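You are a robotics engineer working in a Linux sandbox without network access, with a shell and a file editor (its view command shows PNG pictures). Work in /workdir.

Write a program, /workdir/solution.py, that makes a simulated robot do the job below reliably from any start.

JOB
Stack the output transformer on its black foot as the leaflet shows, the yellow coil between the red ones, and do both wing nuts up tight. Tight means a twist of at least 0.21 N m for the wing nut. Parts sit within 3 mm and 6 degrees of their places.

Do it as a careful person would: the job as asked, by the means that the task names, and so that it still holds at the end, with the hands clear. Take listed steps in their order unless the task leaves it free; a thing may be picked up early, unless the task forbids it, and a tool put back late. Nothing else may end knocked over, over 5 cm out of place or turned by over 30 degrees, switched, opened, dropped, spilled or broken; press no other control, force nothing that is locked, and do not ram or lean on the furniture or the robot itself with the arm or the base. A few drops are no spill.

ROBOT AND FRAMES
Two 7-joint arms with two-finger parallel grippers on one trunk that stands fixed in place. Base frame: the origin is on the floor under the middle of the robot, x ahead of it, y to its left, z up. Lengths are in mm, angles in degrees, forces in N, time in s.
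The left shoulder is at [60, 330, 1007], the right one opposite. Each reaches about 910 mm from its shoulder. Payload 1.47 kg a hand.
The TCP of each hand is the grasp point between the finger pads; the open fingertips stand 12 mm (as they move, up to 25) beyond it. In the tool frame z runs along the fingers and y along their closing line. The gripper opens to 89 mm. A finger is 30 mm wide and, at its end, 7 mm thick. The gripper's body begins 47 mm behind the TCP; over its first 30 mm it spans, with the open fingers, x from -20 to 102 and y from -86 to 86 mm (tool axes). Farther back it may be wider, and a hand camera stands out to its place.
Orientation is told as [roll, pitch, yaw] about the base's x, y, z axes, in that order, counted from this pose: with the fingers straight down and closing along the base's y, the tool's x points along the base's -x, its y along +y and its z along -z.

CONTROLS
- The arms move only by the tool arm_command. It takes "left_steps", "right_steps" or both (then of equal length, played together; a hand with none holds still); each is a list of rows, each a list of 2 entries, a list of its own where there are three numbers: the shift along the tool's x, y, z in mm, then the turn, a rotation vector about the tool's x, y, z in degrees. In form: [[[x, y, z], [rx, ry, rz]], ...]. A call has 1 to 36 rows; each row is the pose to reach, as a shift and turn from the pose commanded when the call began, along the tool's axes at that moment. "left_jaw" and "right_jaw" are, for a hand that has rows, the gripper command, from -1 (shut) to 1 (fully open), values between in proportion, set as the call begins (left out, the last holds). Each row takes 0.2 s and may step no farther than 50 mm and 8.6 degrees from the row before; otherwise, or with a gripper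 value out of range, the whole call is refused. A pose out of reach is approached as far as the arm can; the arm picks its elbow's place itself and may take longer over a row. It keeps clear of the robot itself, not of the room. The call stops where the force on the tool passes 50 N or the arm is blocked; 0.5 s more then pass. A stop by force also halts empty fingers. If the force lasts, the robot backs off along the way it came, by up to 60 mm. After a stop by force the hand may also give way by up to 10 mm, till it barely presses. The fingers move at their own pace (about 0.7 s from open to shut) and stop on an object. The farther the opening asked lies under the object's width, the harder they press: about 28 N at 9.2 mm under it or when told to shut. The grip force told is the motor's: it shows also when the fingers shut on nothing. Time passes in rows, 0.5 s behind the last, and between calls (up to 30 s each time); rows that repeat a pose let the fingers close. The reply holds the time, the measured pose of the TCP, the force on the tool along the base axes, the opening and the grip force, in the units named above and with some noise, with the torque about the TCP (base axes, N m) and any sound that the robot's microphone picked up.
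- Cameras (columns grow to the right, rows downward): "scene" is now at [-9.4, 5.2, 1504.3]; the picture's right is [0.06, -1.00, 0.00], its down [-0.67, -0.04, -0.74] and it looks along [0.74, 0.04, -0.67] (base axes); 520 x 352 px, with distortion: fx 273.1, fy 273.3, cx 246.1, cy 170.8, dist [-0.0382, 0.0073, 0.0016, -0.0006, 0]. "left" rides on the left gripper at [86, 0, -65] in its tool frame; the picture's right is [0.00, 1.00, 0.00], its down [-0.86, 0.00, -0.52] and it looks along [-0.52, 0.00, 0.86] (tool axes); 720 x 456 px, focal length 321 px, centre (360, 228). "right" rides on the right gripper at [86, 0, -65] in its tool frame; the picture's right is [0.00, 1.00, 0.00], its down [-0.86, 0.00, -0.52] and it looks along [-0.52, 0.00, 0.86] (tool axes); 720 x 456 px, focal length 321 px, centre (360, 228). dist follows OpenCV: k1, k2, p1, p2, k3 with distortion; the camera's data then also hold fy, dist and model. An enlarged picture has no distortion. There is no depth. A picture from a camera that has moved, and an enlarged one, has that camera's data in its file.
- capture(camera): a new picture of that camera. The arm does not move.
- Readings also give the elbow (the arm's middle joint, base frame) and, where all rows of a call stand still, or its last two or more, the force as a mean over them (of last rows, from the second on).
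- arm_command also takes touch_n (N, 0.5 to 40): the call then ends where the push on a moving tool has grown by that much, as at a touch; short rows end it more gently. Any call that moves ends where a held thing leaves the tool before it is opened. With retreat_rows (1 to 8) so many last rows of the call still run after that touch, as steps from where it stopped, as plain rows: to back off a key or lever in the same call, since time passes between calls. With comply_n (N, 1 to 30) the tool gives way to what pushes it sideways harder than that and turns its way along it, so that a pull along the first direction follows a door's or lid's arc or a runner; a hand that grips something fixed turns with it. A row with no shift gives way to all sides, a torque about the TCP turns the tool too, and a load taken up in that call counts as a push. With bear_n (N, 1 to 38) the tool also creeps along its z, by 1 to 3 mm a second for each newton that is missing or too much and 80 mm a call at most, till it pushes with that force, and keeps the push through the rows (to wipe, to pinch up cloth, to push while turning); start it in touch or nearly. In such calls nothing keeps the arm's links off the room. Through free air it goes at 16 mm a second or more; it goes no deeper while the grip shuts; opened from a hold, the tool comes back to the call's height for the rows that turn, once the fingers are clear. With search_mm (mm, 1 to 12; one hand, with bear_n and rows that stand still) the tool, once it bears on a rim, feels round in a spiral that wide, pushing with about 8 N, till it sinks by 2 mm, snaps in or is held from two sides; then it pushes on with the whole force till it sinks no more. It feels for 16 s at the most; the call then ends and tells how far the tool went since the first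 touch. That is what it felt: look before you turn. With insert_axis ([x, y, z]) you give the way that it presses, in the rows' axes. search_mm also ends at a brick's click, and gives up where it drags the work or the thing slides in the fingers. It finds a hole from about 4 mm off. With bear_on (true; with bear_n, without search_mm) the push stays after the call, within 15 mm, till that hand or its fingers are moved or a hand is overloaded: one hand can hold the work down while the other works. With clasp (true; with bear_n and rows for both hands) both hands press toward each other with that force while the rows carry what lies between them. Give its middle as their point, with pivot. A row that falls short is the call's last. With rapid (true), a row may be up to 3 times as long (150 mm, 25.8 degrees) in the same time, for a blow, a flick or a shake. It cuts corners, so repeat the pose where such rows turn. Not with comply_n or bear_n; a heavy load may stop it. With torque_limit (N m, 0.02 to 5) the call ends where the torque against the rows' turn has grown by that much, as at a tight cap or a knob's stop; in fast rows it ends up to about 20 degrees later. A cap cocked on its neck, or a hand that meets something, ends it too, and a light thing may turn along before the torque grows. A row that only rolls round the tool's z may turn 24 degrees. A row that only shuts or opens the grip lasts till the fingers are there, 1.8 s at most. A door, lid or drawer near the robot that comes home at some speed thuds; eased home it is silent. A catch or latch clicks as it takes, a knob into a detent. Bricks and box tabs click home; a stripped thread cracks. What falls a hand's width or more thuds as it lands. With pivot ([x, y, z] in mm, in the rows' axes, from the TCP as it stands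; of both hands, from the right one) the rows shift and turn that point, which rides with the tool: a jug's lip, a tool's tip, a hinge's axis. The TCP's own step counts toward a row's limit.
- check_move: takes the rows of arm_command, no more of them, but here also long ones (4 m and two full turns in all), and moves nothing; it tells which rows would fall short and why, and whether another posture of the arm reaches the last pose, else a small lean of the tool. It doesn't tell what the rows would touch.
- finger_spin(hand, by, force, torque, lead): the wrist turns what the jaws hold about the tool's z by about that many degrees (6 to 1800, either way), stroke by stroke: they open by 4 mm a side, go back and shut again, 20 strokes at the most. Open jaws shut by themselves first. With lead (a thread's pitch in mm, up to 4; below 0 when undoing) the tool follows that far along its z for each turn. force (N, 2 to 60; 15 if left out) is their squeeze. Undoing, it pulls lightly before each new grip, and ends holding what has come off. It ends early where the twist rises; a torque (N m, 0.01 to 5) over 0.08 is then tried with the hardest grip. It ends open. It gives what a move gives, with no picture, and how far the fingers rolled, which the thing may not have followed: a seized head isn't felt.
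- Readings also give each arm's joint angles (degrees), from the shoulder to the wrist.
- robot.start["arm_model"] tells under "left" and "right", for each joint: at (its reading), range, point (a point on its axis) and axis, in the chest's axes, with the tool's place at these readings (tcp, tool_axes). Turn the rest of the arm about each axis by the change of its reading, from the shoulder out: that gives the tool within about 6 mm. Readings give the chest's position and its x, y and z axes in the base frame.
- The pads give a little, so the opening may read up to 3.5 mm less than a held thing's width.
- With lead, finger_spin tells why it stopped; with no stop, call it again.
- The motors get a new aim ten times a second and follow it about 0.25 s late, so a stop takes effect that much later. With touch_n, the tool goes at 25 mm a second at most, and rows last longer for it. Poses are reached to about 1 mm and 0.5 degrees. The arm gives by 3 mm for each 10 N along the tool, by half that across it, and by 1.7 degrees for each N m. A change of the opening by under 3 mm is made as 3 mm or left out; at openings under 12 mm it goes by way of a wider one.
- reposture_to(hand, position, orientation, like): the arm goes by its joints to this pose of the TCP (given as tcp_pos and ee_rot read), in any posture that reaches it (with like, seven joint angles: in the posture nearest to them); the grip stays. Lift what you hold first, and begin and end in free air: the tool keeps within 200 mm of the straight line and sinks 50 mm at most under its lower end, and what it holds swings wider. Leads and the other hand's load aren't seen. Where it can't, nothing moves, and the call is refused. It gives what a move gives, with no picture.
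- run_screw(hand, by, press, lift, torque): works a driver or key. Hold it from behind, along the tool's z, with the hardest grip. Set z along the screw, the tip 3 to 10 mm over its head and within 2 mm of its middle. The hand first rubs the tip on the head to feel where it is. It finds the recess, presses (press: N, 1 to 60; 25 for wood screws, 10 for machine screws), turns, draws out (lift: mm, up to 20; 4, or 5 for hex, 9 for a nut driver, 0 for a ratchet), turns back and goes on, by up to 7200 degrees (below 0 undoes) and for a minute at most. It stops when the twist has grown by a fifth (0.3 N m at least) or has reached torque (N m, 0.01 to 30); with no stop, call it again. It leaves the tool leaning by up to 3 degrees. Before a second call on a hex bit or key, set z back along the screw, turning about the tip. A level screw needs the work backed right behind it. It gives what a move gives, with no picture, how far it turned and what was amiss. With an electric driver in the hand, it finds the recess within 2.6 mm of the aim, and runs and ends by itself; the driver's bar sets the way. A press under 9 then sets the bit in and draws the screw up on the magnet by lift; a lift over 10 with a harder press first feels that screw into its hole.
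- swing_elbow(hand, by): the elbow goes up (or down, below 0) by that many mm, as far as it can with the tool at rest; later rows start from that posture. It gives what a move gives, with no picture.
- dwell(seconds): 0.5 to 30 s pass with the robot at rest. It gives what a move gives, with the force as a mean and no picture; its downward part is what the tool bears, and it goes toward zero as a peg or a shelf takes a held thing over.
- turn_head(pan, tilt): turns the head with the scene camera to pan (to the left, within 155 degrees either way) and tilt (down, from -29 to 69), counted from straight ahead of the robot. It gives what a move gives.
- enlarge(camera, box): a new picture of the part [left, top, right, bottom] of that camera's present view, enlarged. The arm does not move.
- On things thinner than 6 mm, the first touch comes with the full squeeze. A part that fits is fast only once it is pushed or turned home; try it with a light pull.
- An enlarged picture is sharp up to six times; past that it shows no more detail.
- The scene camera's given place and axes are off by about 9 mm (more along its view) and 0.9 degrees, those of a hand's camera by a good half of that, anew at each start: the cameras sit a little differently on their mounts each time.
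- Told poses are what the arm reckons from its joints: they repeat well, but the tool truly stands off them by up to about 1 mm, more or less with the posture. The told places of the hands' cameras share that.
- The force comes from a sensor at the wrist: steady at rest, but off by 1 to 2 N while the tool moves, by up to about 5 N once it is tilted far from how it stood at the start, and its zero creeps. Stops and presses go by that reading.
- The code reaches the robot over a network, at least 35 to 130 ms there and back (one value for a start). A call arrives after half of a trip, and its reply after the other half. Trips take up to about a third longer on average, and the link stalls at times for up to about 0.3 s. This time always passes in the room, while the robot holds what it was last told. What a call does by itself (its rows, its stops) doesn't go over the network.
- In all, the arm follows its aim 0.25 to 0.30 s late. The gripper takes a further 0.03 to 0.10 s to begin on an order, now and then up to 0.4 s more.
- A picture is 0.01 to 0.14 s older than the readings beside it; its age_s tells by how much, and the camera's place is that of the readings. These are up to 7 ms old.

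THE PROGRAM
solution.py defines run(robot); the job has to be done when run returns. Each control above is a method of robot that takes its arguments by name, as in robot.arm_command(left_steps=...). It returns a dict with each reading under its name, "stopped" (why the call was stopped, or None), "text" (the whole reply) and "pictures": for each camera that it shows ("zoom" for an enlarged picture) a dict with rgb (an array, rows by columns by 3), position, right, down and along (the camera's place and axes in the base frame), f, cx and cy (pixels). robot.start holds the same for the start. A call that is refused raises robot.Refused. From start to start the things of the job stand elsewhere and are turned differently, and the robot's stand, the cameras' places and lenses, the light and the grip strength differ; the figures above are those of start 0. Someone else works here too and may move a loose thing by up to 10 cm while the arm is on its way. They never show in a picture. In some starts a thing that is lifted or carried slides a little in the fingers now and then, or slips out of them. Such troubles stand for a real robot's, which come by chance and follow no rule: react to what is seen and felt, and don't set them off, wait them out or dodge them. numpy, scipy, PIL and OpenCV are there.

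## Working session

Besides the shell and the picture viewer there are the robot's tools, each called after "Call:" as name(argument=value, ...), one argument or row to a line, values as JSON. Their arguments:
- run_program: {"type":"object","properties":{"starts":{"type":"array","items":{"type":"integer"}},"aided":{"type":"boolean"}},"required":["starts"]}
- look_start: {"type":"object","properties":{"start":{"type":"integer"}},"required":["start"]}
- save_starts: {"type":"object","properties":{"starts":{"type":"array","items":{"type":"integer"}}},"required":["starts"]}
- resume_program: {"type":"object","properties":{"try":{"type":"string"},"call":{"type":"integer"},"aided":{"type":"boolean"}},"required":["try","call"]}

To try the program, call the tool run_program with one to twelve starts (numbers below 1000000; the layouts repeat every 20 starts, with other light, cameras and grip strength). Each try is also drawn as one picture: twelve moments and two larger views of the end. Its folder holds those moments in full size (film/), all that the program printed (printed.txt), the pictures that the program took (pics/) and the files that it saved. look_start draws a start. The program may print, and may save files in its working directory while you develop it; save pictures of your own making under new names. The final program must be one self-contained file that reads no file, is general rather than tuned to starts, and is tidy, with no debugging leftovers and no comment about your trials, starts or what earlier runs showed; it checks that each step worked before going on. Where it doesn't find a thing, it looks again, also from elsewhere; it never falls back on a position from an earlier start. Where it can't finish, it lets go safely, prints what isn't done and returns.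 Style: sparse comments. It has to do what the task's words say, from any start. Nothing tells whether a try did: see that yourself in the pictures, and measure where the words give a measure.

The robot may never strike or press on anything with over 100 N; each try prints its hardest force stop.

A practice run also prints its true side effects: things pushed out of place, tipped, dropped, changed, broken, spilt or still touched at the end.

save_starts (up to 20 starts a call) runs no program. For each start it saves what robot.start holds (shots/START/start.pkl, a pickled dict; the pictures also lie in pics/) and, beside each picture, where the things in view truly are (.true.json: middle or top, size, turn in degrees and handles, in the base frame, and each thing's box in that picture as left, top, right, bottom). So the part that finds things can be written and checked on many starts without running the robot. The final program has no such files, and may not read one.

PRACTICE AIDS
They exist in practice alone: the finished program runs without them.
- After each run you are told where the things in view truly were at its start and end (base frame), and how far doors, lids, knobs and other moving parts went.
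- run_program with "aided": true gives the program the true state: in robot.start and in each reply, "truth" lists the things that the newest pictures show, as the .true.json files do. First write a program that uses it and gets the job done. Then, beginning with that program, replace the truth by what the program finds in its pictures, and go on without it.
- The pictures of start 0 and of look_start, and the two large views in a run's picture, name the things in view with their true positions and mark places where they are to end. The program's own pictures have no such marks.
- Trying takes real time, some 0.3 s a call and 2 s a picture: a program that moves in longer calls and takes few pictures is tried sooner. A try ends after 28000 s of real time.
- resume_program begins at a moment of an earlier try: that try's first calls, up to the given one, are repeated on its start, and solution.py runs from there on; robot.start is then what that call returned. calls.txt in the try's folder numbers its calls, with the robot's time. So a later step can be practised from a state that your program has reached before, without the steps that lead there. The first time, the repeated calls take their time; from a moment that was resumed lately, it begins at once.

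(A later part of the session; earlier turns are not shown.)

```bash
cd /workdir && ls && cat mk.sh && wc -l src/*.py
```

```text
ba.pkl
ba.py
base.py
dev.py
dump.py
e1.py
kin.py
lens.pkl
lib.py
log.txt
mk.sh
models.py
mont.py
mounts.pkl
mv.py
ov.pkl
ov.py
patch_drop.py
patch_mess.py
pics
rect.py
runs
shots
sm.py
solution.py
src
src_v1
st.py
start0
sv.pkl
sv.py
t.py
t2.py
t3.py
t4.py
t5.py
t6.py
t7.py
t8.py
vis.py
#!/bin/bash
# ./mk.sh final | ./mk.sh [runs/xxx/stateNNN.pkl] ; optional patch.py appended in dev builds
cd /workdir
if [ "$1" = final ]; then cat src/*.py > solution.py; exit; fi
cat src/*.py > solution.py
[ -f patch.py ] && cat patch.py >> solution.py
cat dev.py >> solution.py
if [ -n "$1" ]; then python3 -c "
import sys,re
print('STATE =',repr(open('$1','rb').read())); print('FROM =',int(re.findall(r'state(\d+)','$1')[0]))" >> solution.py; else echo "STATE = None" >> solution.py; fi
  170 src/1_geo.py
  170 src/2_parts.py
  355 src/3_see.py
  197 src/4_hand.py
  296 src/5_bench.py
  466 src/6_job.py
 1654 total
```

```bash
cd /workdir && cat src/6_job.py
```

```text
# ---------------------------------------------------------------- the job

class Job(Bench):
    def __init__(self, robot):
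        super().__init__(robot)
        self.mishaps = (Trouble, robot.Refused)
        self.part, self.failed_grips = None, []

    # ---- gripping

    def obstacles(self, part):
        """Points on the stack, and on the other loose parts."""
        rivals = self.rivals(part)
        others = [p.points for p in self.loose if p not in rivals]
        return np.vstack([p.points for p in self.stack]), np.vstack(others + [np.zeros(3)])

    def tried(self, take):
        return sum(abs(step_of(inv(take) @ T)).max() < 20 for T in self.failed_grips)

    def grip(self, part, yaw, lean):
        """The tool's pose for taking an upright part, turned by yaw from the part's own frame."""
        kind, T = part.kind, level(part.T)
        low = max(kind.low, min(self.floor - T[2, 3], 0) + 1.2) + 12 * np.sin(np.radians(abs(lean)))
        middle = (max(low, 0) + kind.height) / 2
        R = attitude(yaw, lean)
        return T @ pose(middle * UP - R[:, 2] * (tip_z(kind.width) - (middle - low) / -R[2, 2]), R)

    def plan(self, part, place):
        """The hand, grip and turn at the seat that serve with the least lean, if any do."""
        kind, options = part.kind, []
        turns = range(0, 360, kind.symmetry), range(0, 360, 30 if kind.small else 180)
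        for hand, yaw, seat_yaw in product(self.hands, *turns):
            for lean in range(0, 22):
                take = self.grip(part, yaw, lean)
                put = self.seat(place) @ step(rz=seat_yaw - yaw) @ inv(level(part.T)) @ take
                if hand.spare_reach(raised(put, place.depth + 10)) >= 8:
                    tipped = norm(turn_of(inv(take) @ hand.ease(raised(take, 8))))
                    rolls = abs(hand.roll(take)), abs(hand.roll(put))
                    if tipped < 3.5 and max(rolls) < 160:
                        options.append((lean + tipped + sum(rolls) / 100, take, hand, yaw, lean, seat_yaw))
                    break
        stack, loose = self.obstacles(part)
        for _, take, *plan in sorted(options, key=lambda o: o[0]):
            low, above = Body(gripper_bulk(kind.width + 14), take), Body(gripper_bulk(OPEN), raised(take, 30))
            if not (low.contains(stack, 3) or above.contains(stack, 3) or low.contains(loose, 0) or self.tried(take)):
                return plan
        return None

    def headroom(self, part, take, width):
        """How far back from a grip the fingers stand clear over the part."""
        rise = part.points[:, 2].max() + 4 - Body(finger_bulk(width), take).bottom
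        return rise / (backed(take, 1) - take)[2, 3]

    def pinch(self, hand, part, take, across, room, overlap):
        """Comes down round a part and shuts; a touch on the way may leave the grip shallower."""
        width = min(across + room, OPEN)
        hand.go(backed(take, self.headroom(part, take, width)), width=width, exact=True)
        touched = hand.lower(take, lambda left: left < 4, 6, backed)
        blocked = touched and norm((hand.tool - take)[:3, 3]) > max(overlap - 3, 2)
        if touched and not blocked:
            hand.go(backed(hand.aim, 0.8 + tip_z(across) - tip_z(width)))
        if not blocked:
            hand.jaws(0)
        if blocked or not hand.holds(across):
            self.failed_grips += [take, take @ step(rz=180)]
            raise Trouble(f'the {part.kind.name} was not gripped')
        self.loose.remove(part)
        part.across, part.held = across, inv(hand.tool) @ part.T
        part.held[1, 3] -= apply(inv(hand.tool), part.middle)[1]

    def take(self, hand, part, yaw, lean):
        """Looks again from just above, and grips."""
        kind = part.kind
        overlap = kind.height - kind.low
        self.cross(hand, raised(self.grip(part, yaw, lean), overlap + 26))
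        for _ in range(3):
            before = part.T
            share = fit_standing(hand.zoom(part.corners(9)), kind, part, self.things, 7, 3 * (kind.stand > 0))
            if share < (SURE if part.inspected else 0.68):
                part.T = before
                raise Trouble(f'the {kind.name} is not where it was')
            part.T = facing(part.T, yaw_of(before), kind.symmetry)
            moved = step_of(inv(before) @ part.T)
            if norm(moved[:3]) < 6 and abs(moved[5]) < 15:
                break
            hand.go(raised(self.grip(part, yaw, lean), overlap + 26))
        self.pinch(hand, part, self.grip(part, yaw, lean), kind.width, 14, overlap)
        part.held = pose(part.held[:3, 3], inv(attitude(0, lean)))

    # ---- standing up a part that can't be taken to its place as it lies

    def jaw_lines(self, part):
        """For each pair of opposite faces: their points, and a tool's pose with the pads on them."""
        P = part.shape.marks[:, :3]
        for axis, sign in product(range(3), (1, -1)):
            along, normal = P[:, axis], sign * part.T[:3, axis]
            if abs(normal[2]) > 0.75:
                continue
            ends = P[along < along.min() + 0.7], P[along > along.max() - 0.7]
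            middle = apply(part.T, np.mean([f(end, 0) for end in ends for f in (np.min, np.max)], 0))
            flat = unit(normal * (1, 1, 0))
            thin = abs(normal[2]) > 0.03 and np.ptp(part.points @ flat) < np.ptp(along) + 3
            for y in (normal, flat) if thin else (normal,):
                z = unit(y[2] * y - UP)
                yield [apply(part.T, end) for end in ends], pose(middle, np.c_[np.cross(y, z), y, z])

    def any_grips(self, part):
        """Cost, tool's pose, width and overlap of each grip that fits the part."""
        stack, loose = self.obstacles(part)
        ground = min(self.ground(part.middle), part.points[:, 2].min() + 1) + 0.8
        for faces, T in self.jaw_lines(part):
            length, across, _ = np.ptp(apply(inv(T), np.vstack(faces)), axis=0)
            if across > OPEN - 8:
                continue
            shut, wide = gripper_bulk(across), gripper_bulk(across + 9)
            for lean, shift in product(range(-45, 66, 5), spread(length / 2, max(length / 8, 4))):
                deepest = T @ step(shift, ry=lean) @ step(z=9 - tip_z(across))
                lack = max(ground - min(Body(hull, deepest).bottom for hull in (shut, wide)), 0)
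                for back in lack / max(-deepest[2, 2], 0.1) + np.array([0, 3, 6]):
                    take = deepest @ step(z=-back)
                    sides = [apply(inv(take), face) for face in faces]
                    overlap = tip_z(across) - max(Q[abs(Q[:, 0]) < 12, 2].min(initial=99) for Q in sides)
                    if overlap < 2:
                        break
                    if not Body(wide, take).contains(stack, 2):
                        crowded = Body(wide, take).contains(loose, 0.5)
                        cost = 40 * crowded + 50 * self.tried(take) + 0.4 * abs(shift) + 0.3 * lean_of(take)
                        yield cost - 3 * min(overlap, 10), take, across, overlap
                        if not crowded:
                            break

    def free_spot(self, part):
        """A place on the board near the part and the robot, clear of all things and their rests."""
        taken = apply(inv(self.board), np.vstack(self.rests + [p.points for p in self.things]))[:, :2]
        studs = apply(inv(self.board) @ self.foot.T, [(-STUD_X, 0, 0), (STUD_X, 0, 0)])[:, :2]
        half = np.array([part.kind.half[0], np.clip(part.kind.half[0], 28, 38)])
        here = apply(inv(self.board), part.middle)[:2]

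        def worth(p):
            room = min((abs(taken - p) - half).max(1).min(), norm(studs - p, axis=1).min() - 125, 28)
            return room - 0.04 * norm(p - here) + 0.06 * p[1] - 0.03 * abs(p[0])

        spots = product(*[spread(size - 5, 10) for size in BOARD_HALF - half])
        return apply(self.board, (*max(map(np.array, spots), key=worth), 0))

    def stances(self, part):
        """Cost and pose, on a free spot, of each way to leave a part: upright, nearly so, or as it lay."""
        kind, tilt, spot = part.kind, tilt_of(part.T), pose(self.free_spot(part))
        axis = unit(np.cross(UP, part.T[2, :3]) + 1e-9)
        steady = 0.65 * np.degrees(np.arctan2(min(kind.half), kind.height / 2))
        for left in [*np.arange(0, min(tilt, steady) + 1e-6, steady / 4), *[tilt] * int(tilt > steady)]:
            for yaw in range(0, 360, 90 if kind.half[0] < 50 else 180):
                tipped = Part(kind, step(rz=yaw_of(self.board) + yaw) @ pose(R=turn(-left * axis)))
                T = spot @ step(*-tipped.middle[:2], -tipped.points[:, 2].min()) @ tipped.T
                yield 0.4 * left if left <= steady else 200 + 60 * T[0, 2], T

    def puts(self, hand, stances, held, across):
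        """Cost and tool's pose for each stance that the hand can reach with this hold."""
        hull, tool = gripper_bulk(across + 7), inv(held)
        for cost, T in stances:
            put = T @ tool
            if lean_of(put) < 66:
                drop = max(self.floor + 1.5 - Body(hull, put).bottom, 0)
                if drop < 16 and self.serves(hand, put):
                    yield cost + 2.5 * drop + 0.3 * lean_of(put) + abs(hand.roll(put)) / 30, raised(put, drop)

    def serves(self, hand, T):
        return abs(hand.roll(T)) < 155 and hand.spare_reach(raised(T, 8)) > 7

    def way_over(self, start, end):
        """Up, across and down, as high as the studs make it necessary."""
        line = apply(inv(self.foot.T), np.linspace(start[:3, 3], end[:3, 3], 20))[:, :2]
        reach = LANE + 2.5 * max(lean_of(start), lean_of(end))
        by_studs = (abs(line) < (STUD_X + reach, reach)).all(1).any()
        high = max(self.floor + (STUD_TOP + 65 if by_studs else 75), start[2, 3])
        return at_height(start, high), at_height(end, high), end

    def put_down(self, hand, part, put):
        hand.go(backed(hand.aim, 6), pace=3)
        hand.go(*self.way_over(hand.aim, raised(put, 16)), pace=25)
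        hand.lower(raised(put, -4), lambda left: left < 9, 4)
        part.T, part.held = hand.tool @ part.held, None
        hand.jaws(part.across + 7)
        hand.go(backed(hand.aim, self.headroom(part, hand.aim, hand.width) + 10), pace=15)

    def moves(self, hand, part):
        """The grips and the poses to let go in that would leave a part better off, the best first."""
        stances, options = list(self.stances(part)), []
        for cost, take, across, overlap in self.any_grips(part):
            if self.serves(hand, take):
                options += [(cost + more + abs(hand.roll(take)) / 30, take, put, across, overlap)
                            for more, put in self.puts(hand, stances, inv(take) @ part.T, across)]
        others = np.vstack(self.obstacles(part))
        for _, take, put, across, overlap in sorted(options, key=lambda o: o[0]):
            if not Body(gripper_bulk(across + 7), put).contains(others, 4):
                yield take, put, across, overlap

    def rearrange(self, part):
        """Takes a part in whatever way it allows and sets it down better."""
        hand, refused = self.nearest(part.middle), []
        self.take_bearings(hand)
        if part.kind is COLLAR:
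            part.T = part.T @ step(rz=np.degrees(np.arctan2(part.T[2, 1], part.T[2, 0])))
        for take, put, across, overlap in self.moves(hand, part):
            turns = np.array([take, put])[:, :3, :3]
            if any(abs(turns - other).max() < 0.2 for other in refused):
                continue
            above = backed(take, self.headroom(part, take, across + 9) + 20)
            if hand.reaches(above, take, *self.way_over(take, put)):
                self.cross(hand, above, min(across + 9, OPEN))
                self.pinch(hand, part, take, across, 9, overlap)
                return self.put_down(hand, part, put @ inv(take) @ hand.tool)
            refused.append(turns)
        raise Trouble(f'the {part.kind.name} lies where it cannot be gripped')

    # ---- placing

    def carry(self, hand, part, hover):
        """Low along the front of the foot, then up and in between or over the studs."""
        start = hand.aim
        low = self.floor + 32 - part.held[2, 3] * start[2, 2]
        x, y, _ = apply(inv(self.foot.T), start[:3, 3])
        if abs(x) < STUD_X + LANE and y < LANE - 10:
            low = max(hover[2, 3], low + STUD_TOP - 20)
        corner = apply(self.foot.T, (x, LANE, 0))
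        stage = pose(hover[:3, 3] + LANE * self.foot.T[:3, 1], hover[:3, :3])
        hand.go(raised(start, 6), pace=3)
        hand.go(at_height(start, low), at_height(pose(corner, start[:3, :3]), low),
                at_height(stage, low), stage, hover, pace=20 if part.kind.small else 32, exact=True)

    def sight_held(self, hand, part, place):
        """Measures the held part and what it goes on in the same picture."""
        part.T, host = hand.tool @ part.held, self.host(place)
        entry = self.seat(place) @ step(z=place.depth - 12)
        view = hand.zoom(np.vstack([part.corners(5), Part(part.kind, entry).corners(3)]))
        if fit_held(view, part.kind, part, self.stack) < 0.4:
            raise Trouble(f'the {part.kind.name} was not seen in the hand')
        part.held = inv(view.tool) @ part.T
        if host is not self.foot:
            refine([(view, host)], {host: (host.T, [0.5, 0.5, 0.2, 0.1, 0.1, 0.5])}, self.stack + [part])
        elif self.measure_stack(view, [part]) < 0.2 and len(self.stack) == 1:
            self.measured_by = None
            raise Trouble('the foot is not where it was')

    def seated_tool(self, part, place, seat_yaw):
        return self.seat(place) @ step(rz=seat_yaw) @ inv(part.held)

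    def insert(self, hand, part, place, seat_yaw):
        kind = part.kind
        gap = place.depth + (14 if kind.small else 9)
        self.carry(hand, part, raised(self.seated_tool(part, place, seat_yaw), gap))
        for attempt in range(4):
            for _ in range(3):
                self.sight_held(hand, part, place)
                goal = self.seated_tool(part, place, seat_yaw)
                if hand.spare_reach(raised(goal, place.depth)) < -8:
                    raise Trouble(f'the {kind.name} has swung in the fingers')
                off = step_of(inv(hand.ease(raised(goal, gap))) @ hand.tool)
                if norm(off[:3]) < 3 and norm(off[3:]) < 3:
                    break
                hand.go(raised(goal, gap), exact=True)
            hand.go(raised(goal, place.depth + 4), exact=True)
            hand.lower(raised(goal, -3), lambda left: left < 7 or left > place.depth - 1)
            for _ in range(2):
                short = hand.tool[2, 3] - goal[2, 3]
                if 2.5 < short < place.depth + 2 and (place.over_studs or attempt > 0) and hand.holds(kind.width):
                    hand.send([hand.aim] * 5, bear_n=6, search_mm=2, insert_axis=(-hand.aim[2, :3]).tolist())
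            short = hand.tool[2, 3] - goal[2, 3]
            if not hand.holds(kind.width):
                raise Trouble(f'the {kind.name} left the fingers')
            if short < 2.5:
                return
            hand.go(raised(hand.aim, gap - short), pace=5)
            hand.go(raised(goal, gap), exact=True)
        raise Trouble(f'the {kind.name} does not go in')

    def release(self, hand, part):
        part.T, part.held = hand.tool @ part.held, None
        hand.jaws(part.kind.width + 10)
        clear = max(part.kind.height - part.kind.low, 0) + 20
        hand.go(at_height(hand.aim, max(hand.aim[2, 3] + clear, self.floor + STUD_TOP + 32)), pace=15)
        hand.jaws(OPEN)

    def confirm(self, hand, part, place):
        view = hand.zoom(np.vstack([part.corners(8), apply(self.foot.T, [(place.x, 0, STUD_TOP + 5)])]))
        part.T = step(*self.seat(place)[:3, 3], rz=yaw_of(part.T))
        sd = [2, 2, 1, 0.3, 0.3, 0.01 if part.kind is COLLAR else 3]
        share = refine([(view, part)], {part: (part.T, sd)}, self.stack)
        if place.host is FOOT:
            self.measure_stack(view, [part])
        elif share > 0.8:
            core = self.host(place)
            known = at_height(core.T, part.T[2, 3] - place.z)
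            refine([(view, core)], {core: (known, [1, 1, 0.05, 0.02, 0.02, 1])}, self.stack + [part])
        if share < 0.5 or not self.sits(part, place, 2.5):
            raise Trouble(f'the {part.kind.name} does not sit in its place')

    def recover(self):
        """Empties the hand that was at work and backs it off; gives where its part was last."""
        hand, part = self.active, self.part
        if part in self.loose:
            self.loose.remove(part)
        if part and part.held is not None:
            part.T = hand.tool @ part.held
            if hand.holds(part.across):
                puts = list(self.puts(hand, self.stances(part), part.held, part.across))
                as_held = pose(self.free_spot(part) + hand.aim[:3, 3] - part.T[:3, 3], hand.aim[:3, :3])
                self.put_down(hand, part, min(puts, key=lambda o: o[0])[1] if puts else as_held)
            part.held = None
        if hand:
            if hand.read('finger_force') > 5:
                hand.jaws(hand.width + 8)
            hand.send(hand.path([backed(hand.aim, 25)], 10))
            if hand.strained:
                hand.send(hand.path([at_height(hand.aim, self.floor + 230)], 25))
                hand.reposture(hand.ease(self.lookout(hand)))
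        return part and part.middle

    def build(self, place, lost=None):
        """Gets one part into its place, whatever happens to it on the way."""
        self.part, self.failed_grips = lost, []
        for attempt in range(14):
            try:
                near = self.recover() if attempt or lost else None
                part = self.part = self.find(place, near)
                if self.sits(part, place, 2.5):
                    self.loose.remove(part)
                else:
                    plan = tilt_of(part.T) < 3.5 and self.plan(part, place)
                    if not plan:
                        self.rearrange(part)
                        continue
                    hand, yaw, lean, seat_yaw = plan
                    self.take_bearings(hand)
                    self.take(hand, part, yaw, lean)
                    self.insert(hand, part, place, seat_yaw)
                    self.release(hand, part)
                    self.confirm(hand, part, place)
                part.place, self.part = place, None
                self.stack.append(part)
                return
            except self.mishaps:
                pass
        raise Stuck(f'the {place.kind.name} could not be placed')

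    # ---- the wing nuts

    def nut_grip(self, hand, nut, roll):
        """The tool round a nut's hub, at this roll of the wrist."""
        tips = max(nut.T[2, 3] + 2, self.foot.T[2, 3] + NUT_Z + 3.5)
        T = at_height(self.seat(nut.place), tips + tip_z(NUT.width))
        return hand.ease(pose(T[:3, 3], attitude(hand.bearing(T) + 180)), 7) @ step(rz=-roll)

    def sight_nut(self, hand, nut, middle):
        """Looks how the wings stand; gives how far the nut is from the strip."""
        roll = middle + wrap(hand.roll(nut.T) - middle, 180)
        self.cross(hand, raised(self.nut_grip(hand, nut, roll), 32))
        view, stud = hand.zoom(nut.corners(9)), self.seat(nut.place)
        nut.T = step(*stud[:2, 3], stud[2, 3] - 3.5, rz=yaw_of(nut.T))
        snap([view], nut, self.stack, lattice(spread(0.6, 0.6), spread(0.6, 0.6), spread(5, 1), rz=spread(90, 5)), 0.7)
        prior = step(*stud[:2, 3], nut.T[2, 3], rz=yaw_of(nut.T))
        if refine([(view, nut)], {nut: (prior, [0.3, 0.3, 2, 0.3, 0.3, 10])}, self.stack) < SURE:
            raise Trouble('a wing nut was not seen on its stud')
        return nut.T[2, 3] - self.foot.T[2, 3] - NUT_Z

    def straddle(self, hand, nut, middle):
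        """Sets the fingers beside the wings; gives the wrist's roll."""
        roll = middle + wrap(hand.roll(nut.T) - middle, 180)
        grip = self.nut_grip(hand, nut, roll)
        hand.go(raised(grip, 20), raised(grip, 18), width=WINGS_FREE)
        if hand.lower(grip, lambda left: False, 6):
            raise Trouble('the fingers met something at a wing nut')
        return roll

    def twist(self, hand, nut, by, pace, limit, press=0.0):
        """Grips a nut and turns it on; tells if it was stopped by a twist of that limit."""
        start = hand.aim
        hand.jaws(0)
        if not hand.holds(NUT.width):
            raise Trouble('a wing nut was not gripped')
        angles = np.linspace(0, by, int(np.ceil(by / pace)) + 1)[1:]
        why = hand.send([start @ step(z=press + PITCH * a / 360, rz=a) for a in angles], torque_limit=limit)
        turned = (yaw_of(start) - yaw_of(hand.tool) + 90) % 360 - 90
        nut.T = step(*nut.T[:2, 3], nut.T[2, 3] - PITCH * turned / 360, rz=yaw_of(hand.tool))
        return bool(why)

    def run_down(self, hand, nut):
        """Half turns, till the nut is a little short of the strip."""
        top = self.seat(nut.place)[2, 3]
        if nut.T[2, 3] > top - 2:
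            nut.T = at_height(nut.T, top)
        roll = self.straddle(hand, nut, 20)
        for stroke in range(20):
            stopped = self.twist(hand, nut, roll + 90, 22.5, 0.15, press=1.0 * (stroke < 2))
            hand.jaws(WINGS_FREE)
            if stopped or nut.T[2, 3] - self.foot.T[2, 3] < NUT_Z + 1.0:
                return
            roll = 90
            hand.send([self.nut_grip(hand, nut, r) for r in spread(90, 22.5)])

    def tighten(self, hand, nut):
        """One slow stroke; if the nut stops, small steps till the twist at rest shows it tight."""
        roll = self.straddle(hand, nut, 70)
        zero, tight = hand.twist, False
        if self.twist(hand, nut, min(roll + 155, 140), 4, 0.25):
            for _ in range(14):
                hand.send([hand.aim @ step(rz=1.2)] * 2)
                tight = hand.twist - zero > TIGHT
                if tight:
                    hand.send([hand.aim @ step(rz=-2)])
                    break
        hand.jaws(WINGS_FREE)
        return tight

    def do_up(self):
        """Turn and turn about, so that the channel comes down level, till both nuts prove tight."""
        nuts, proofs, misses = self.stack[-2:], 0, 0
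        hand = self.nearest(self.foot.middle)
        for i in range(40):
            nut = nuts[(i + 1) % 2]
            try:
                self.take_bearings(hand)
                if self.sight_nut(hand, nut, 20 if i < 2 else 70) > 3:
                    self.run_down(hand, nut)
                    proofs = 0
                else:
                    proofs = proofs + 1 if self.tighten(hand, nut) else 0
            except self.mishaps:
                proofs, misses = 0, misses + 1
                hand.jaws(WINGS_FREE)
                self.recover()
                if misses % 2 == 0:
                    self.stack.remove(nut)
                    self.build(nut.place, nut)
                    nuts[(i + 1) % 2] = self.stack[-1]
            if proofs == 3:
                return
        raise Stuck('the wing nuts are not tight')

    # ---- the whole job

    def work(self):
        if not self.stack:
            self.prepare()
        for place in LEAFLET[len(self.stack) - 1:]:
            self.build(place)
        self.do_up()
        self.park(self.active)

    def withdraw(self):
        try:
            self.recover()
            if self.active:
                self.park(self.active)
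        except self.mishaps as trouble:
            print('The hand could not be taken clear:', trouble)


def run(robot):
    job = Job(robot)
    try:
        job.work()
    except (Stuck, *job.mishaps) as trouble:
        left = [place.kind.name for place in LEAFLET[max(len(job.stack) - 1, 0):]]
        print(f'Stopped: {trouble}. Not done:', ', '.join(left + ['tightening the wing nuts']))
        job.withdraw()
```

```bash
cd /workdir && cat src/4_hand.py src/5_bench.py
```

```text
# ---------------------------------------------------------------- the arms

DOWN = np.diag([-1.0, 1.0, -1.0])
OPEN = 89.0
UNSURE = np.array([0.7, 0.25]) ** 2


def attitude(yaw, lean=0.0):
    """Fingers down; a lean raises the camera's side."""
    return turn([0, 0, yaw]) @ turn([0, lean, 0]) @ DOWN


def lean_of(tool):
    return 180 - tilt_of(tool)


def raised(T, by):
    return pose(by * UP) @ T


def at_height(T, z):
    return raised(T, z - T[2, 3])


def backed(T, by):
    """Raised as steeply as the plane of the pads allows."""
    y = T[:3, 1]
    return pose(by * unit(UP - y[2] * y)) @ T


class Hand:
    def __init__(self, robot, side):
        start = robot.start
        self.robot, self.side, self.sign = robot, side, 1 if side == 'left' else -1
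        joint = np.array(start['arm_model'][side]['point'][0])
        self.shoulder = np.array(start['chest position']) + joint @ np.array(start['chest axes'])
        self.lens, self.floor, self.strained = Lens(), None, False
        self.reply, self.bias, self.offsets = start, np.zeros(3), []
        self.aim, self.doubt, self.finger_sights = self.tool, UNSURE, []

    def read(self, name):
        return np.array(self.reply[f'{self.side}_{name}'])

    @property
    def tool(self):
        R = Rotation.from_euler('xyz', self.read('ee_rot'), degrees=True).as_matrix() @ DOWN
        return pose(self.read('tcp_pos') + self.bias, R)

    @property
    def width(self):
        return float(self.read('gripper_width'))

    @property
    def twist(self):
        return float(self.read('ft_torque')[2])

    def holds(self, across):
        return -4.5 < self.width - across < 2.5

    def wrist(self, T):
        return apply(T, (0, 0, -246.8)) - self.shoulder

    def spare_reach(self, T):
        w = self.wrist(T)
        a = w @ T[:3, 2]
        return 648.8 - np.hypot(a, np.sqrt(w @ w - a * a) - 76)

    def bearing(self, T):
        x, y = T[:2, 3] - self.shoulder[:2]
        return np.degrees(np.arctan2(y, x))

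    def roll(self, T):
        """The last joint's angle from the middle of its range, counted like the yaw."""
        return wrap(yaw_of(T) - self.bearing(T) - 180)

    def ease(self, T, spare=6.5):
        """The pose, tipped about the fingertips just enough to lie within reach."""
        for _ in range(6):
            lack = spare - self.spare_reach(T)
            if lack < 0.05:
                break
            tip = pose(apply(T, (0, 0, 22)))
            T = tip @ pose(R=turn(unit(np.cross(self.wrist(T), UP)) * min(lack / 4.6, 8))) @ inv(tip) @ T
        return T

    def rows(self, poses):
        return {f'{self.side}_steps': [step_of(inv(self.aim) @ T).reshape(2, 3).tolist() for T in poses]}

    def reaches(self, *goals):
        rows = self.path(goals, 50)
        reply = self.robot.check_move(**self.rows(rows[::-(len(rows) // 36 + 1)][::-1]))
        return 'fall short' not in reply['text']

    def send(self, poses, width=None, **options):
        """Plays one row for each pose and gives the reason if the call was stopped."""
        for i in range(0, len(poses), 36):
            batch = poses[i:i + 36]
            call = self.rows(batch)
            if width is not None:
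                call[f'{self.side}_jaw'] = float(np.clip(2 * width / OPEN - 1, -1, 1))
            self.reply = self.robot.arm_command(**call, **options)
            self.doubt = self.doubt + ((0.004 * norm((batch[-1] - self.aim)[:3, 3])) ** 2 + 0.005, 0.0005)
            self.aim = batch[-1]
            if self.reply['stopped'] or 'bear_n' in options or 'measured one' in self.reply['text']:
                self.aim, self.doubt = self.tool, UNSURE
            if self.reply['stopped']:
                return self.reply['stopped']
        return None

    def settle(self, noise):
        """Rows count from the commanded pose; readings in free air tell where that lies."""
        gain = self.doubt / (self.doubt + np.square(noise))
        self.aim = self.aim @ step(*np.repeat(gain, 3) * step_of(inv(self.aim) @ self.tool))
        self.doubt = self.doubt * (1 - gain)

    def path(self, goals, pace):
        """Rows through the goals, rolling the way that the wrist allows."""
        rows, a = [self.aim], self.aim
        for b in goals:
            by = self.roll(b) - self.roll(a) + self.bearing(b) - self.bearing(a)
            rest = turn_of(inv(a) @ step(rz=-by) @ b)
            n = int(max(norm(b[:3, 3] - a[:3, 3]) / pace, abs(by) / 8, norm(rest) / 8) * 6) + 1
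            fine = [self.ease(pose(a[:3, 3] + s * (b[:3, 3] - a[:3, 3]),
                                   turn([0, 0, s * by]) @ a[:3, :3] @ turn(s * rest)))
                    for s in np.arange(1, n + 1) / n]
            for T, following in zip(fine, fine[1:]):
                d = step_of(inv(rows[-1]) @ following)
                if norm(d[:3]) > pace or norm(d[3:]) > 8.3:
                    rows.append(T)
            rows.append(fine[-1])
            a = b
        return rows[1:]

    def go(self, *goals, width=None, pace=45.0, exact=False):
        """A move through free air. An exact one ends with a step that clears the motors' dead band."""
        if exact:
            before = backed(goals[-1], 2.5) @ step(rz=1.2)
            goals = (*goals[:-1], before, before, goals[-1])
        rows = self.path(goals, pace)
        why = self.send(rows + rows[-1:], width)
        if why:
            raise Trouble(why)
        if abs(step_of(inv(rows[-1]) @ self.tool)).max() > (4 if exact else 12):
            self.aim, self.doubt, self.strained = self.tool, UNSURE, True
            raise Trouble(f'the {self.side} arm fell short')
        self.settle((0.35, 0.12) if exact else (0.8, 0.3))

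    def lower(self, goal, slow, touch=5.0, way=raised):
        """Down to the goal, slowly where slow(distance left) says so; tells if it touched."""
        left, rows = norm((self.aim - goal)[:3, 3]), []
        while left > 0:
            left -= 1.3 if slow(left) else 4.0
            rows.append(self.ease(way(goal, max(left, 0))))
        return self.send(rows or [self.ease(goal)], touch_n=touch)

    def jaws(self, width):
        self.send([self.aim], width)

    def reposture(self, T):
        rpy = Rotation.from_matrix(T[:3, :3] @ DOWN).as_euler('xyz', degrees=True)
        like = [-self.sign * self.bearing(T), 25, 0, 75, 0, 70, self.sign * self.roll(T)]
        self.reply = self.robot.reposture_to(hand=self.side, position=T[:3, 3].tolist(),
                                             orientation=rpy.tolist(), like=[float(q) for q in like])
        self.aim, self.doubt, self.strained = self.tool, UNSURE, False
        if self.reply['stopped']:
            raise Trouble(self.reply['stopped'])

    def shoot(self, box=None):
        if box is None:
            picture = self.robot.capture(camera=self.side)['pictures'][self.side]
        else:
            picture = self.robot.enlarge(camera=self.side, box=[int(round(v)) for v in box])['pictures']['zoom']
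        view = View(picture, self.lens, self.width)
        self.offsets.append(view.tool[:3, 3] - self.read('tcp_pos'))
        shift = np.median(self.offsets[-15:], axis=0) - self.bias
        self.bias, self.aim = self.bias + shift, pose(shift) @ self.aim
        return view

    def zoom(self, points):
        """A close-up of the points."""
        Q = apply(inv(self.tool @ MOUNT @ self.lens.T), points)
        uv = np.clip((360, 228) + 321 * Q[:, :2] / np.maximum(Q[:, 2:], 10), 0, (720, 456))
        full = np.array([720, 456])
        half = full / 2 * np.clip((np.ptp(uv, axis=0) / full).max(), 1 / 6, 0.98)
        middle = np.clip((uv.min(0) + uv.max(0)) / 2, half, full - half)
        return self.shoot([*middle - half, *middle + half])

    def calibrate(self):
        views = [self.shoot(box) for box in ((100, 250, 310, 383), (410, 250, 620, 383))]
        for view in views:
            view.fingers = []
        fingers = Body(finger_edges(), views[0].tool)
        if calibrate(views, fingers) > 0.8:
            self.finger_sights = [(view, fingers) for view in views]
        return bool(self.finger_sights)


# ---------------------------------------------------------------- the bench

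class Part(Body):
    """While in a hand, held is its pose in the tool's frame and across its width between the pads."""

    def __init__(self, kind, T, share=0.0, inspected=False):
        super().__init__(kind.shape, T)
        self.kind, self.share, self.inspected = kind, share, inspected
        self.held = self.across = self.place = None

    @property
    def middle(self):
        return apply(self.T, (0, 0, self.kind.height / 2))

    def corners(self, margin):
        P = self.shape.marks[:, :3]
        return apply(self.T, list(product(*zip(P.min(0) - margin, P.max(0) + margin))))


class Place:
    """Where a part goes: x and z in its host's frame, and over what depth it is guided there."""

    def __init__(self, kind, x, z, depth=None, host=FOOT):
        self.kind, self.x, self.z, self.host = kind, x, z, host
        self.over_studs = depth is None
        self.depth = STUD_TOP - z if self.over_studs else depth


BAR_Z = POCKET_Z + CORE.height
CHANNEL_Z = BAR_Z + BAR.height + 2.5 - CHANNEL.height
COLLAR_Z = CHANNEL_Z + CHANNEL.height
STRIP_Z = COLLAR_Z + COLLAR.height
NUT_Z = STRIP_Z + STRIP.height + 0.2
THREAD_Z = STUD_TOP - 9.0
PITCH, WINGS_FREE, TIGHT = 1.0, 40.0, 0.36
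LEAFLET = [
    Place(CORE, 0, POCKET_Z, 10.7 - POCKET_Z),
    *[Place(kind, 0, 12.7 + 12.1 * i, 38.1 - 12.1 * i, CORE) for i, kind in enumerate((RED, YELLOW, RED))],
    Place(BAR, 0, BAR_Z, 0),
    Place(CHANNEL, 0, CHANNEL_Z),
    *[Place(COLLAR, x, COLLAR_Z) for x in (STUD_X, -STUD_X)],
    Place(STRIP, 0, STRIP_Z),
    *[Place(NUT, x, THREAD_Z) for x in (STUD_X, -STUD_X)],
]
LOOSE = (CORE, RED, YELLOW, BAR, CHANNEL, COLLAR, STRIP, NUT)
SURE = 0.55
LANE = 112.0


class Bench:
    """What is known of the board and the things on it, and how the hands look for more."""

    def __init__(self, robot):
        self.robot = robot
        self.hands = [Hand(robot, side) for side in ('left', 'right')]
        self.board = self.active = self.measured_by = None
        self.stack, self.loose, self.rests = [], [], []

    @property
    def foot(self):
        return self.stack[0]

    @property
    def floor(self):
        return self.board[2, 3]

    @property
    def things(self):
        return self.stack + self.loose

    def host(self, place):
        return next(p for p in self.stack if p.kind is place.host)

    def seat(self, place):
        return self.host(place).T @ step(place.x, 0, place.z)

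    def sits(self, part, place, within):
        off = apply(inv(self.seat(place)), part.T[:3, 3])
        off[2] = max(off[2], 0) if part.kind is NUT else off[2]
        askew = abs(wrap(yaw_of(part.T) - yaw_of(self.foot.T), 180)) * (not part.kind.small)
        return norm(off) < within and max(askew, tilt_of(part.T) / (1 + part.kind.small)) < 4

    def ground(self, point):
        """The height of what lies under a point: the board, or the table round it."""
        return self.floor - BOARD_THICK * (abs(apply(inv(self.board), point)[:2]) > BOARD_HALF).any()

    # ---- getting about

    def nearest(self, point):
        return min(self.hands, key=lambda hand: norm(hand.shoulder - point))

    def lookout(self, hand, along=0.0, ahead=0.0):
        T = self.board @ step(hand.sign * (200 + along), 25 - ahead, 240)
        return pose(T[:3, 3], attitude(yaw_of(self.board) + 90, 22))

    def overhead(self, hand, point, roll, height):
        T = step(*point[:2], max(self.floor + STUD_TOP + 35, point[2] + height))
        return pose(T[:3, 3], attitude(hand.bearing(T) + 180 + roll))

    def park(self, hand):
        T = self.board @ step(hand.sign * 320, 120, 230)
        self.cross(hand, pose(T[:3, 3], attitude(hand.bearing(T) + 180 + hand.roll(hand.aim) / 2)))

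    def cross(self, hand, goal, width=OPEN):
        """Takes an empty hand over the studs to the goal, with the other one out of its way."""
        if hand is not self.active:
            other, = [h for h in self.hands if h is not hand]
            if abs(apply(inv(self.board), other.aim[:3, 3])[0]) < 300:
                self.active = other
                self.park(other)
            self.active = hand
        high = self.floor + STUD_TOP + 50
        over = [at_height(T, high) for T in (hand.aim, goal) if T[2, 3] < high]
        if hand.aim[2, 3] < high and hand.width < width - 3:
            hand.go(over.pop(0))
        hand.go(*over, goal, width=width)

    # ---- the first look round

    def prepare(self):
        for hand in self.hands:
            ready = hand.shoulder + (460, -80 * hand.sign, np.clip(hand.aim[2, 3] - hand.shoulder[2], 15, 95))
            way = np.linspace(hand.aim[:3, 3], ready, int(norm(ready - hand.aim[:3, 3]) / 45) + 2)
            hand.send([pose(p, hand.aim[:3, :3]) for p in way[1:]], OPEN)
        whole, self.board = find_board(self.robot.start['pictures']['scene'])
        for pan, tilt in ((0, 45), (25, 40), (-25, 40), (0, 30), (0, 58)):
            if whole < 0.93:
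                self.robot.turn_head(pan=pan, tilt=tilt)
                seen = find_board(self.robot.capture(camera='scene')['pictures']['scene'])
                whole, self.board = max((whole, self.board), seen, key=lambda s: s[0])
        if self.board is None:
            raise Trouble('the board was not found')
        for hand in self.hands:
            hand.reposture(hand.ease(self.lookout(hand)))
            self.survey(hand)
        for hand in self.hands[::-1]:
            hand.floor = self.feel_board(hand)

    def survey(self, hand):
        for along, ahead in ((0, 0), (-60, 40), (40, -30), (-100, -30), (-20, 80)):
            hand.go(self.lookout(hand, along, ahead))
            if hand.finger_sights or hand.calibrate():
                view = hand.shoot()
                if self.stack or self.find_foot(hand, view):
                    for kind in LOOSE:
                        self.gather(view, kind)
                    return
        raise Trouble('the foot was not found')

    def find_foot(self, hand, view):
        board = fit_board(view, self.board)
        for _, T in [] if board is None else spot(view, FOOT, board, 2):
            foot = Part(FOOT, T)
            fit_standing(view, FOOT, foot, (), 12, 3)
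            if fit_standing(hand.zoom(foot.corners(5)), FOOT, foot, (), 6, 6) > 0.45:
                foot.T = facing(foot.T, yaw_of(board), 180)
                self.stack, self.board = [foot], at_height(board, foot.T[2, 3])
                return True
        return False

    def gather(self, view, kind):
        """Notes the upright loose parts of a kind that a picture shows."""
        for likeness, T in spot(view, kind, self.board):
            part = Part(kind, T)
            share = fit_standing(view, kind, part, self.stack, 5 if kind.small else 12, 3 * (kind.stand > 0))
            part.share = share + likeness / 2
            rivals = self.rivals(part)
            on_foot = (abs(apply(inv(self.foot.T), part.middle)[:2]) < FOOT.half).all()
            core_top = kind is BAR and any(p.kind is CORE for p in rivals)
            if share > SURE and not (on_foot or core_top) and part.share > max([p.share for p in rivals] + [0.8]):
                self.note(part)

    def rivals(self, part):
        return [p for p in self.loose
                if norm((p.middle - part.middle)[:2]) < 0.8 * (min(p.kind.half) + min(part.kind.half))]

    def note(self, part):
        rivals = self.rivals(part)
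        self.loose = [p for p in self.loose if p not in rivals] + [part]
        self.rests.append(part.points)

    # ---- measuring the foot

    def refit_foot(self, sights, sd, priors, others=()):
        foot, before = self.foot, self.foot.T
        share = refine(sights, {foot: (level(before), sd), **priors}, self.stack + list(others))
        for part in self.stack[1:]:
            part.T = foot.T @ inv(before) @ part.T
        return share

    def measure_stack(self, view, others=()):
        return self.refit_foot([(view, self.foot)], [0.5, 0.5, 0.25, 0.01, 0.01, 0.5], {}, others)

    def feel_board(self, hand):
        """The board's height as this arm reckons it."""
        for x in (0, 60, -60):
            T = self.foot.T @ step(x, 128, 22 + tip_z(16))
            self.cross(hand, pose(T[:3, 3], attitude(yaw_of(T) + 90)), 16)
            touched = hand.lower(raised(hand.aim, -32), lambda left: left < 19)
            height = hand.tool[2, 3] - tip_z(hand.width) - 0.5
            hand.go(raised(hand.aim, 20))
            if touched and height < self.floor + 9:
                return height
        return self.floor

    def take_bearings(self, hand):
        """Each arm errs in its own way, so the one that is to work measures the foot for itself."""
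        if hand is self.measured_by:
            return
        foot, views = Part(FOOT, at_height(self.foot.T, hand.floor)), []
        for y, height, yaw, lean in ((60, 110, 90, 15), (20, 50, 90 + 50 * hand.sign, 0)):
            self.cross(hand, pose(apply(foot.T, (0, y, STUD_TOP + height)), attitude(yaw_of(foot.T) + yaw, lean)))
            views.append(hand.zoom(foot.corners(10)))
        snap(views, foot, self.stack[1:], lattice(spread(8, 1), spread(8, 1), rz=spread(1, 1)), 1.0)
        before = [(body, body.T) for body in (*self.stack, hand.lens)]
        for part in self.stack[::-1]:
            part.T = foot.T @ inv(self.foot.T) @ part.T
        sights = [(view, self.foot) for view in views]
        self.refit_foot(sights + hand.finger_sights, [2, 2, 0.7, 0.01, 0.01, 2], {hand.lens: LENS_PRIOR})
        if self.refit_foot(sights, [0.1, 0.1, 0.1, 0.01, 0.01, 0.1], {}) < 0.25:
            for body, T in before:
                body.T = T
            if len(self.stack) == 1:
                self.cross(hand, self.lookout(hand))
                self.find_foot(hand, hand.shoot())
            raise Trouble('the foot is not where it was')
        rise = self.foot.T[2, 3] - self.floor
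        self.board, self.measured_by = raised(self.board, rise), hand
        for part in self.loose:
            part.T = raised(part.T, rise)

    # ---- looking for a part

    def possible(self, part):
        """A loose part is none of the stacked ones, and lies neither in them nor under the ground."""
        for other in self.stack:
            alike = np.allclose(other.kind.half, part.kind.half, atol=1)
            if alike and norm(other.middle - part.middle) < 7 or other.contains(part.points, -2):
                return False
        return part.points[:, 2].min() > self.ground(part.middle) - 4

    def inspect(self, kind, point):
        """Looks from three sides; gives the part that lies near the point in any attitude, if one does."""
        hand, views = self.nearest(point), []
        self.take_bearings(hand)
        box = point + np.array(list(product((-1, 1), repeat=3))) * (22 + 0.7 * kind.half[0]) * (1, 1, 0.3)
        for roll in (-75, 0, 75)[::1 if hand.roll(hand.aim) < 0 else -1]:
            self.cross(hand, self.overhead(hand, point, roll, 75))
            views.append(hand.zoom(box))
        for share, T in fit_lying(views, kind, point, self.stack):
            part = Part(kind, T, share + 1, inspected=True)
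            if share > 0.5 and self.possible(part) and colour_match(views, kind, T, self.stack) > 0.4:
                self.note(part)
                return part
        return None

    def search(self, kind, stations, near):
        """Inspects what has the kind's colour, the likeliest first, from one station after another."""
        seen = [p.middle for p in self.loose if p.kind is kind]
        for hand, station in stations:
            self.cross(hand, station)
            view, options = hand.shoot(), []
            eye = view.camera[:3, 3]
            for likeness, T in spot(view, kind, self.board):
                top = T[:3, 3] + UP * kind.height
                point = np.r_[top[:2], self.floor + kind.stand / 2 + min(kind.height, 36) / 2]
                explained = any(p.hides(eye, [2 * top - eye], 3)[0] for p in self.things)
                options.append((norm((point - near)[:2]) / 400 + 0.4 * explained - likeness, point))
            for _, point in sorted(options, key=lambda o: o[0])[:3]:
                if all(norm((point - p)[:2]) > 12 for p in seen):
                    seen.append(point)
                    part = self.inspect(kind, point)
                    if part:
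                        return part
        return None

    def find(self, place, near):
        """A part for the place: the one last seen near a point, else a known one, else any."""
        kind, part = place.kind, None
        if near is not None:
            seat = apply(self.seat(place), (0, 0, kind.height / 2))
            if norm((near - seat)[:2]) < 45:
                for point in seat, seat + UP * place.depth, np.r_[self.foot.T[:2, 3], seat[2]]:
                    part = part or self.inspect(kind, point)
            hand = self.nearest(near)
            part = part or self.search(kind, [(hand, self.overhead(hand, near, 0, 150))], near)
        part = part or max((p for p in self.loose if p.kind is kind), key=lambda p: p.share, default=None)
        near = self.foot.middle if near is None else near
        hands = sorted(self.hands, key=lambda hand: hand is not self.nearest(near))
        shifts = (0, 0), (90, -70), (-90, 70), (90, 70), (-160, -70)
        part = part or self.search(kind, [(h, self.lookout(h, *s)) for s in shifts for h in hands], near)
        if part is None:
            raise Stuck(f'no {kind.name} was found')
        return part
```

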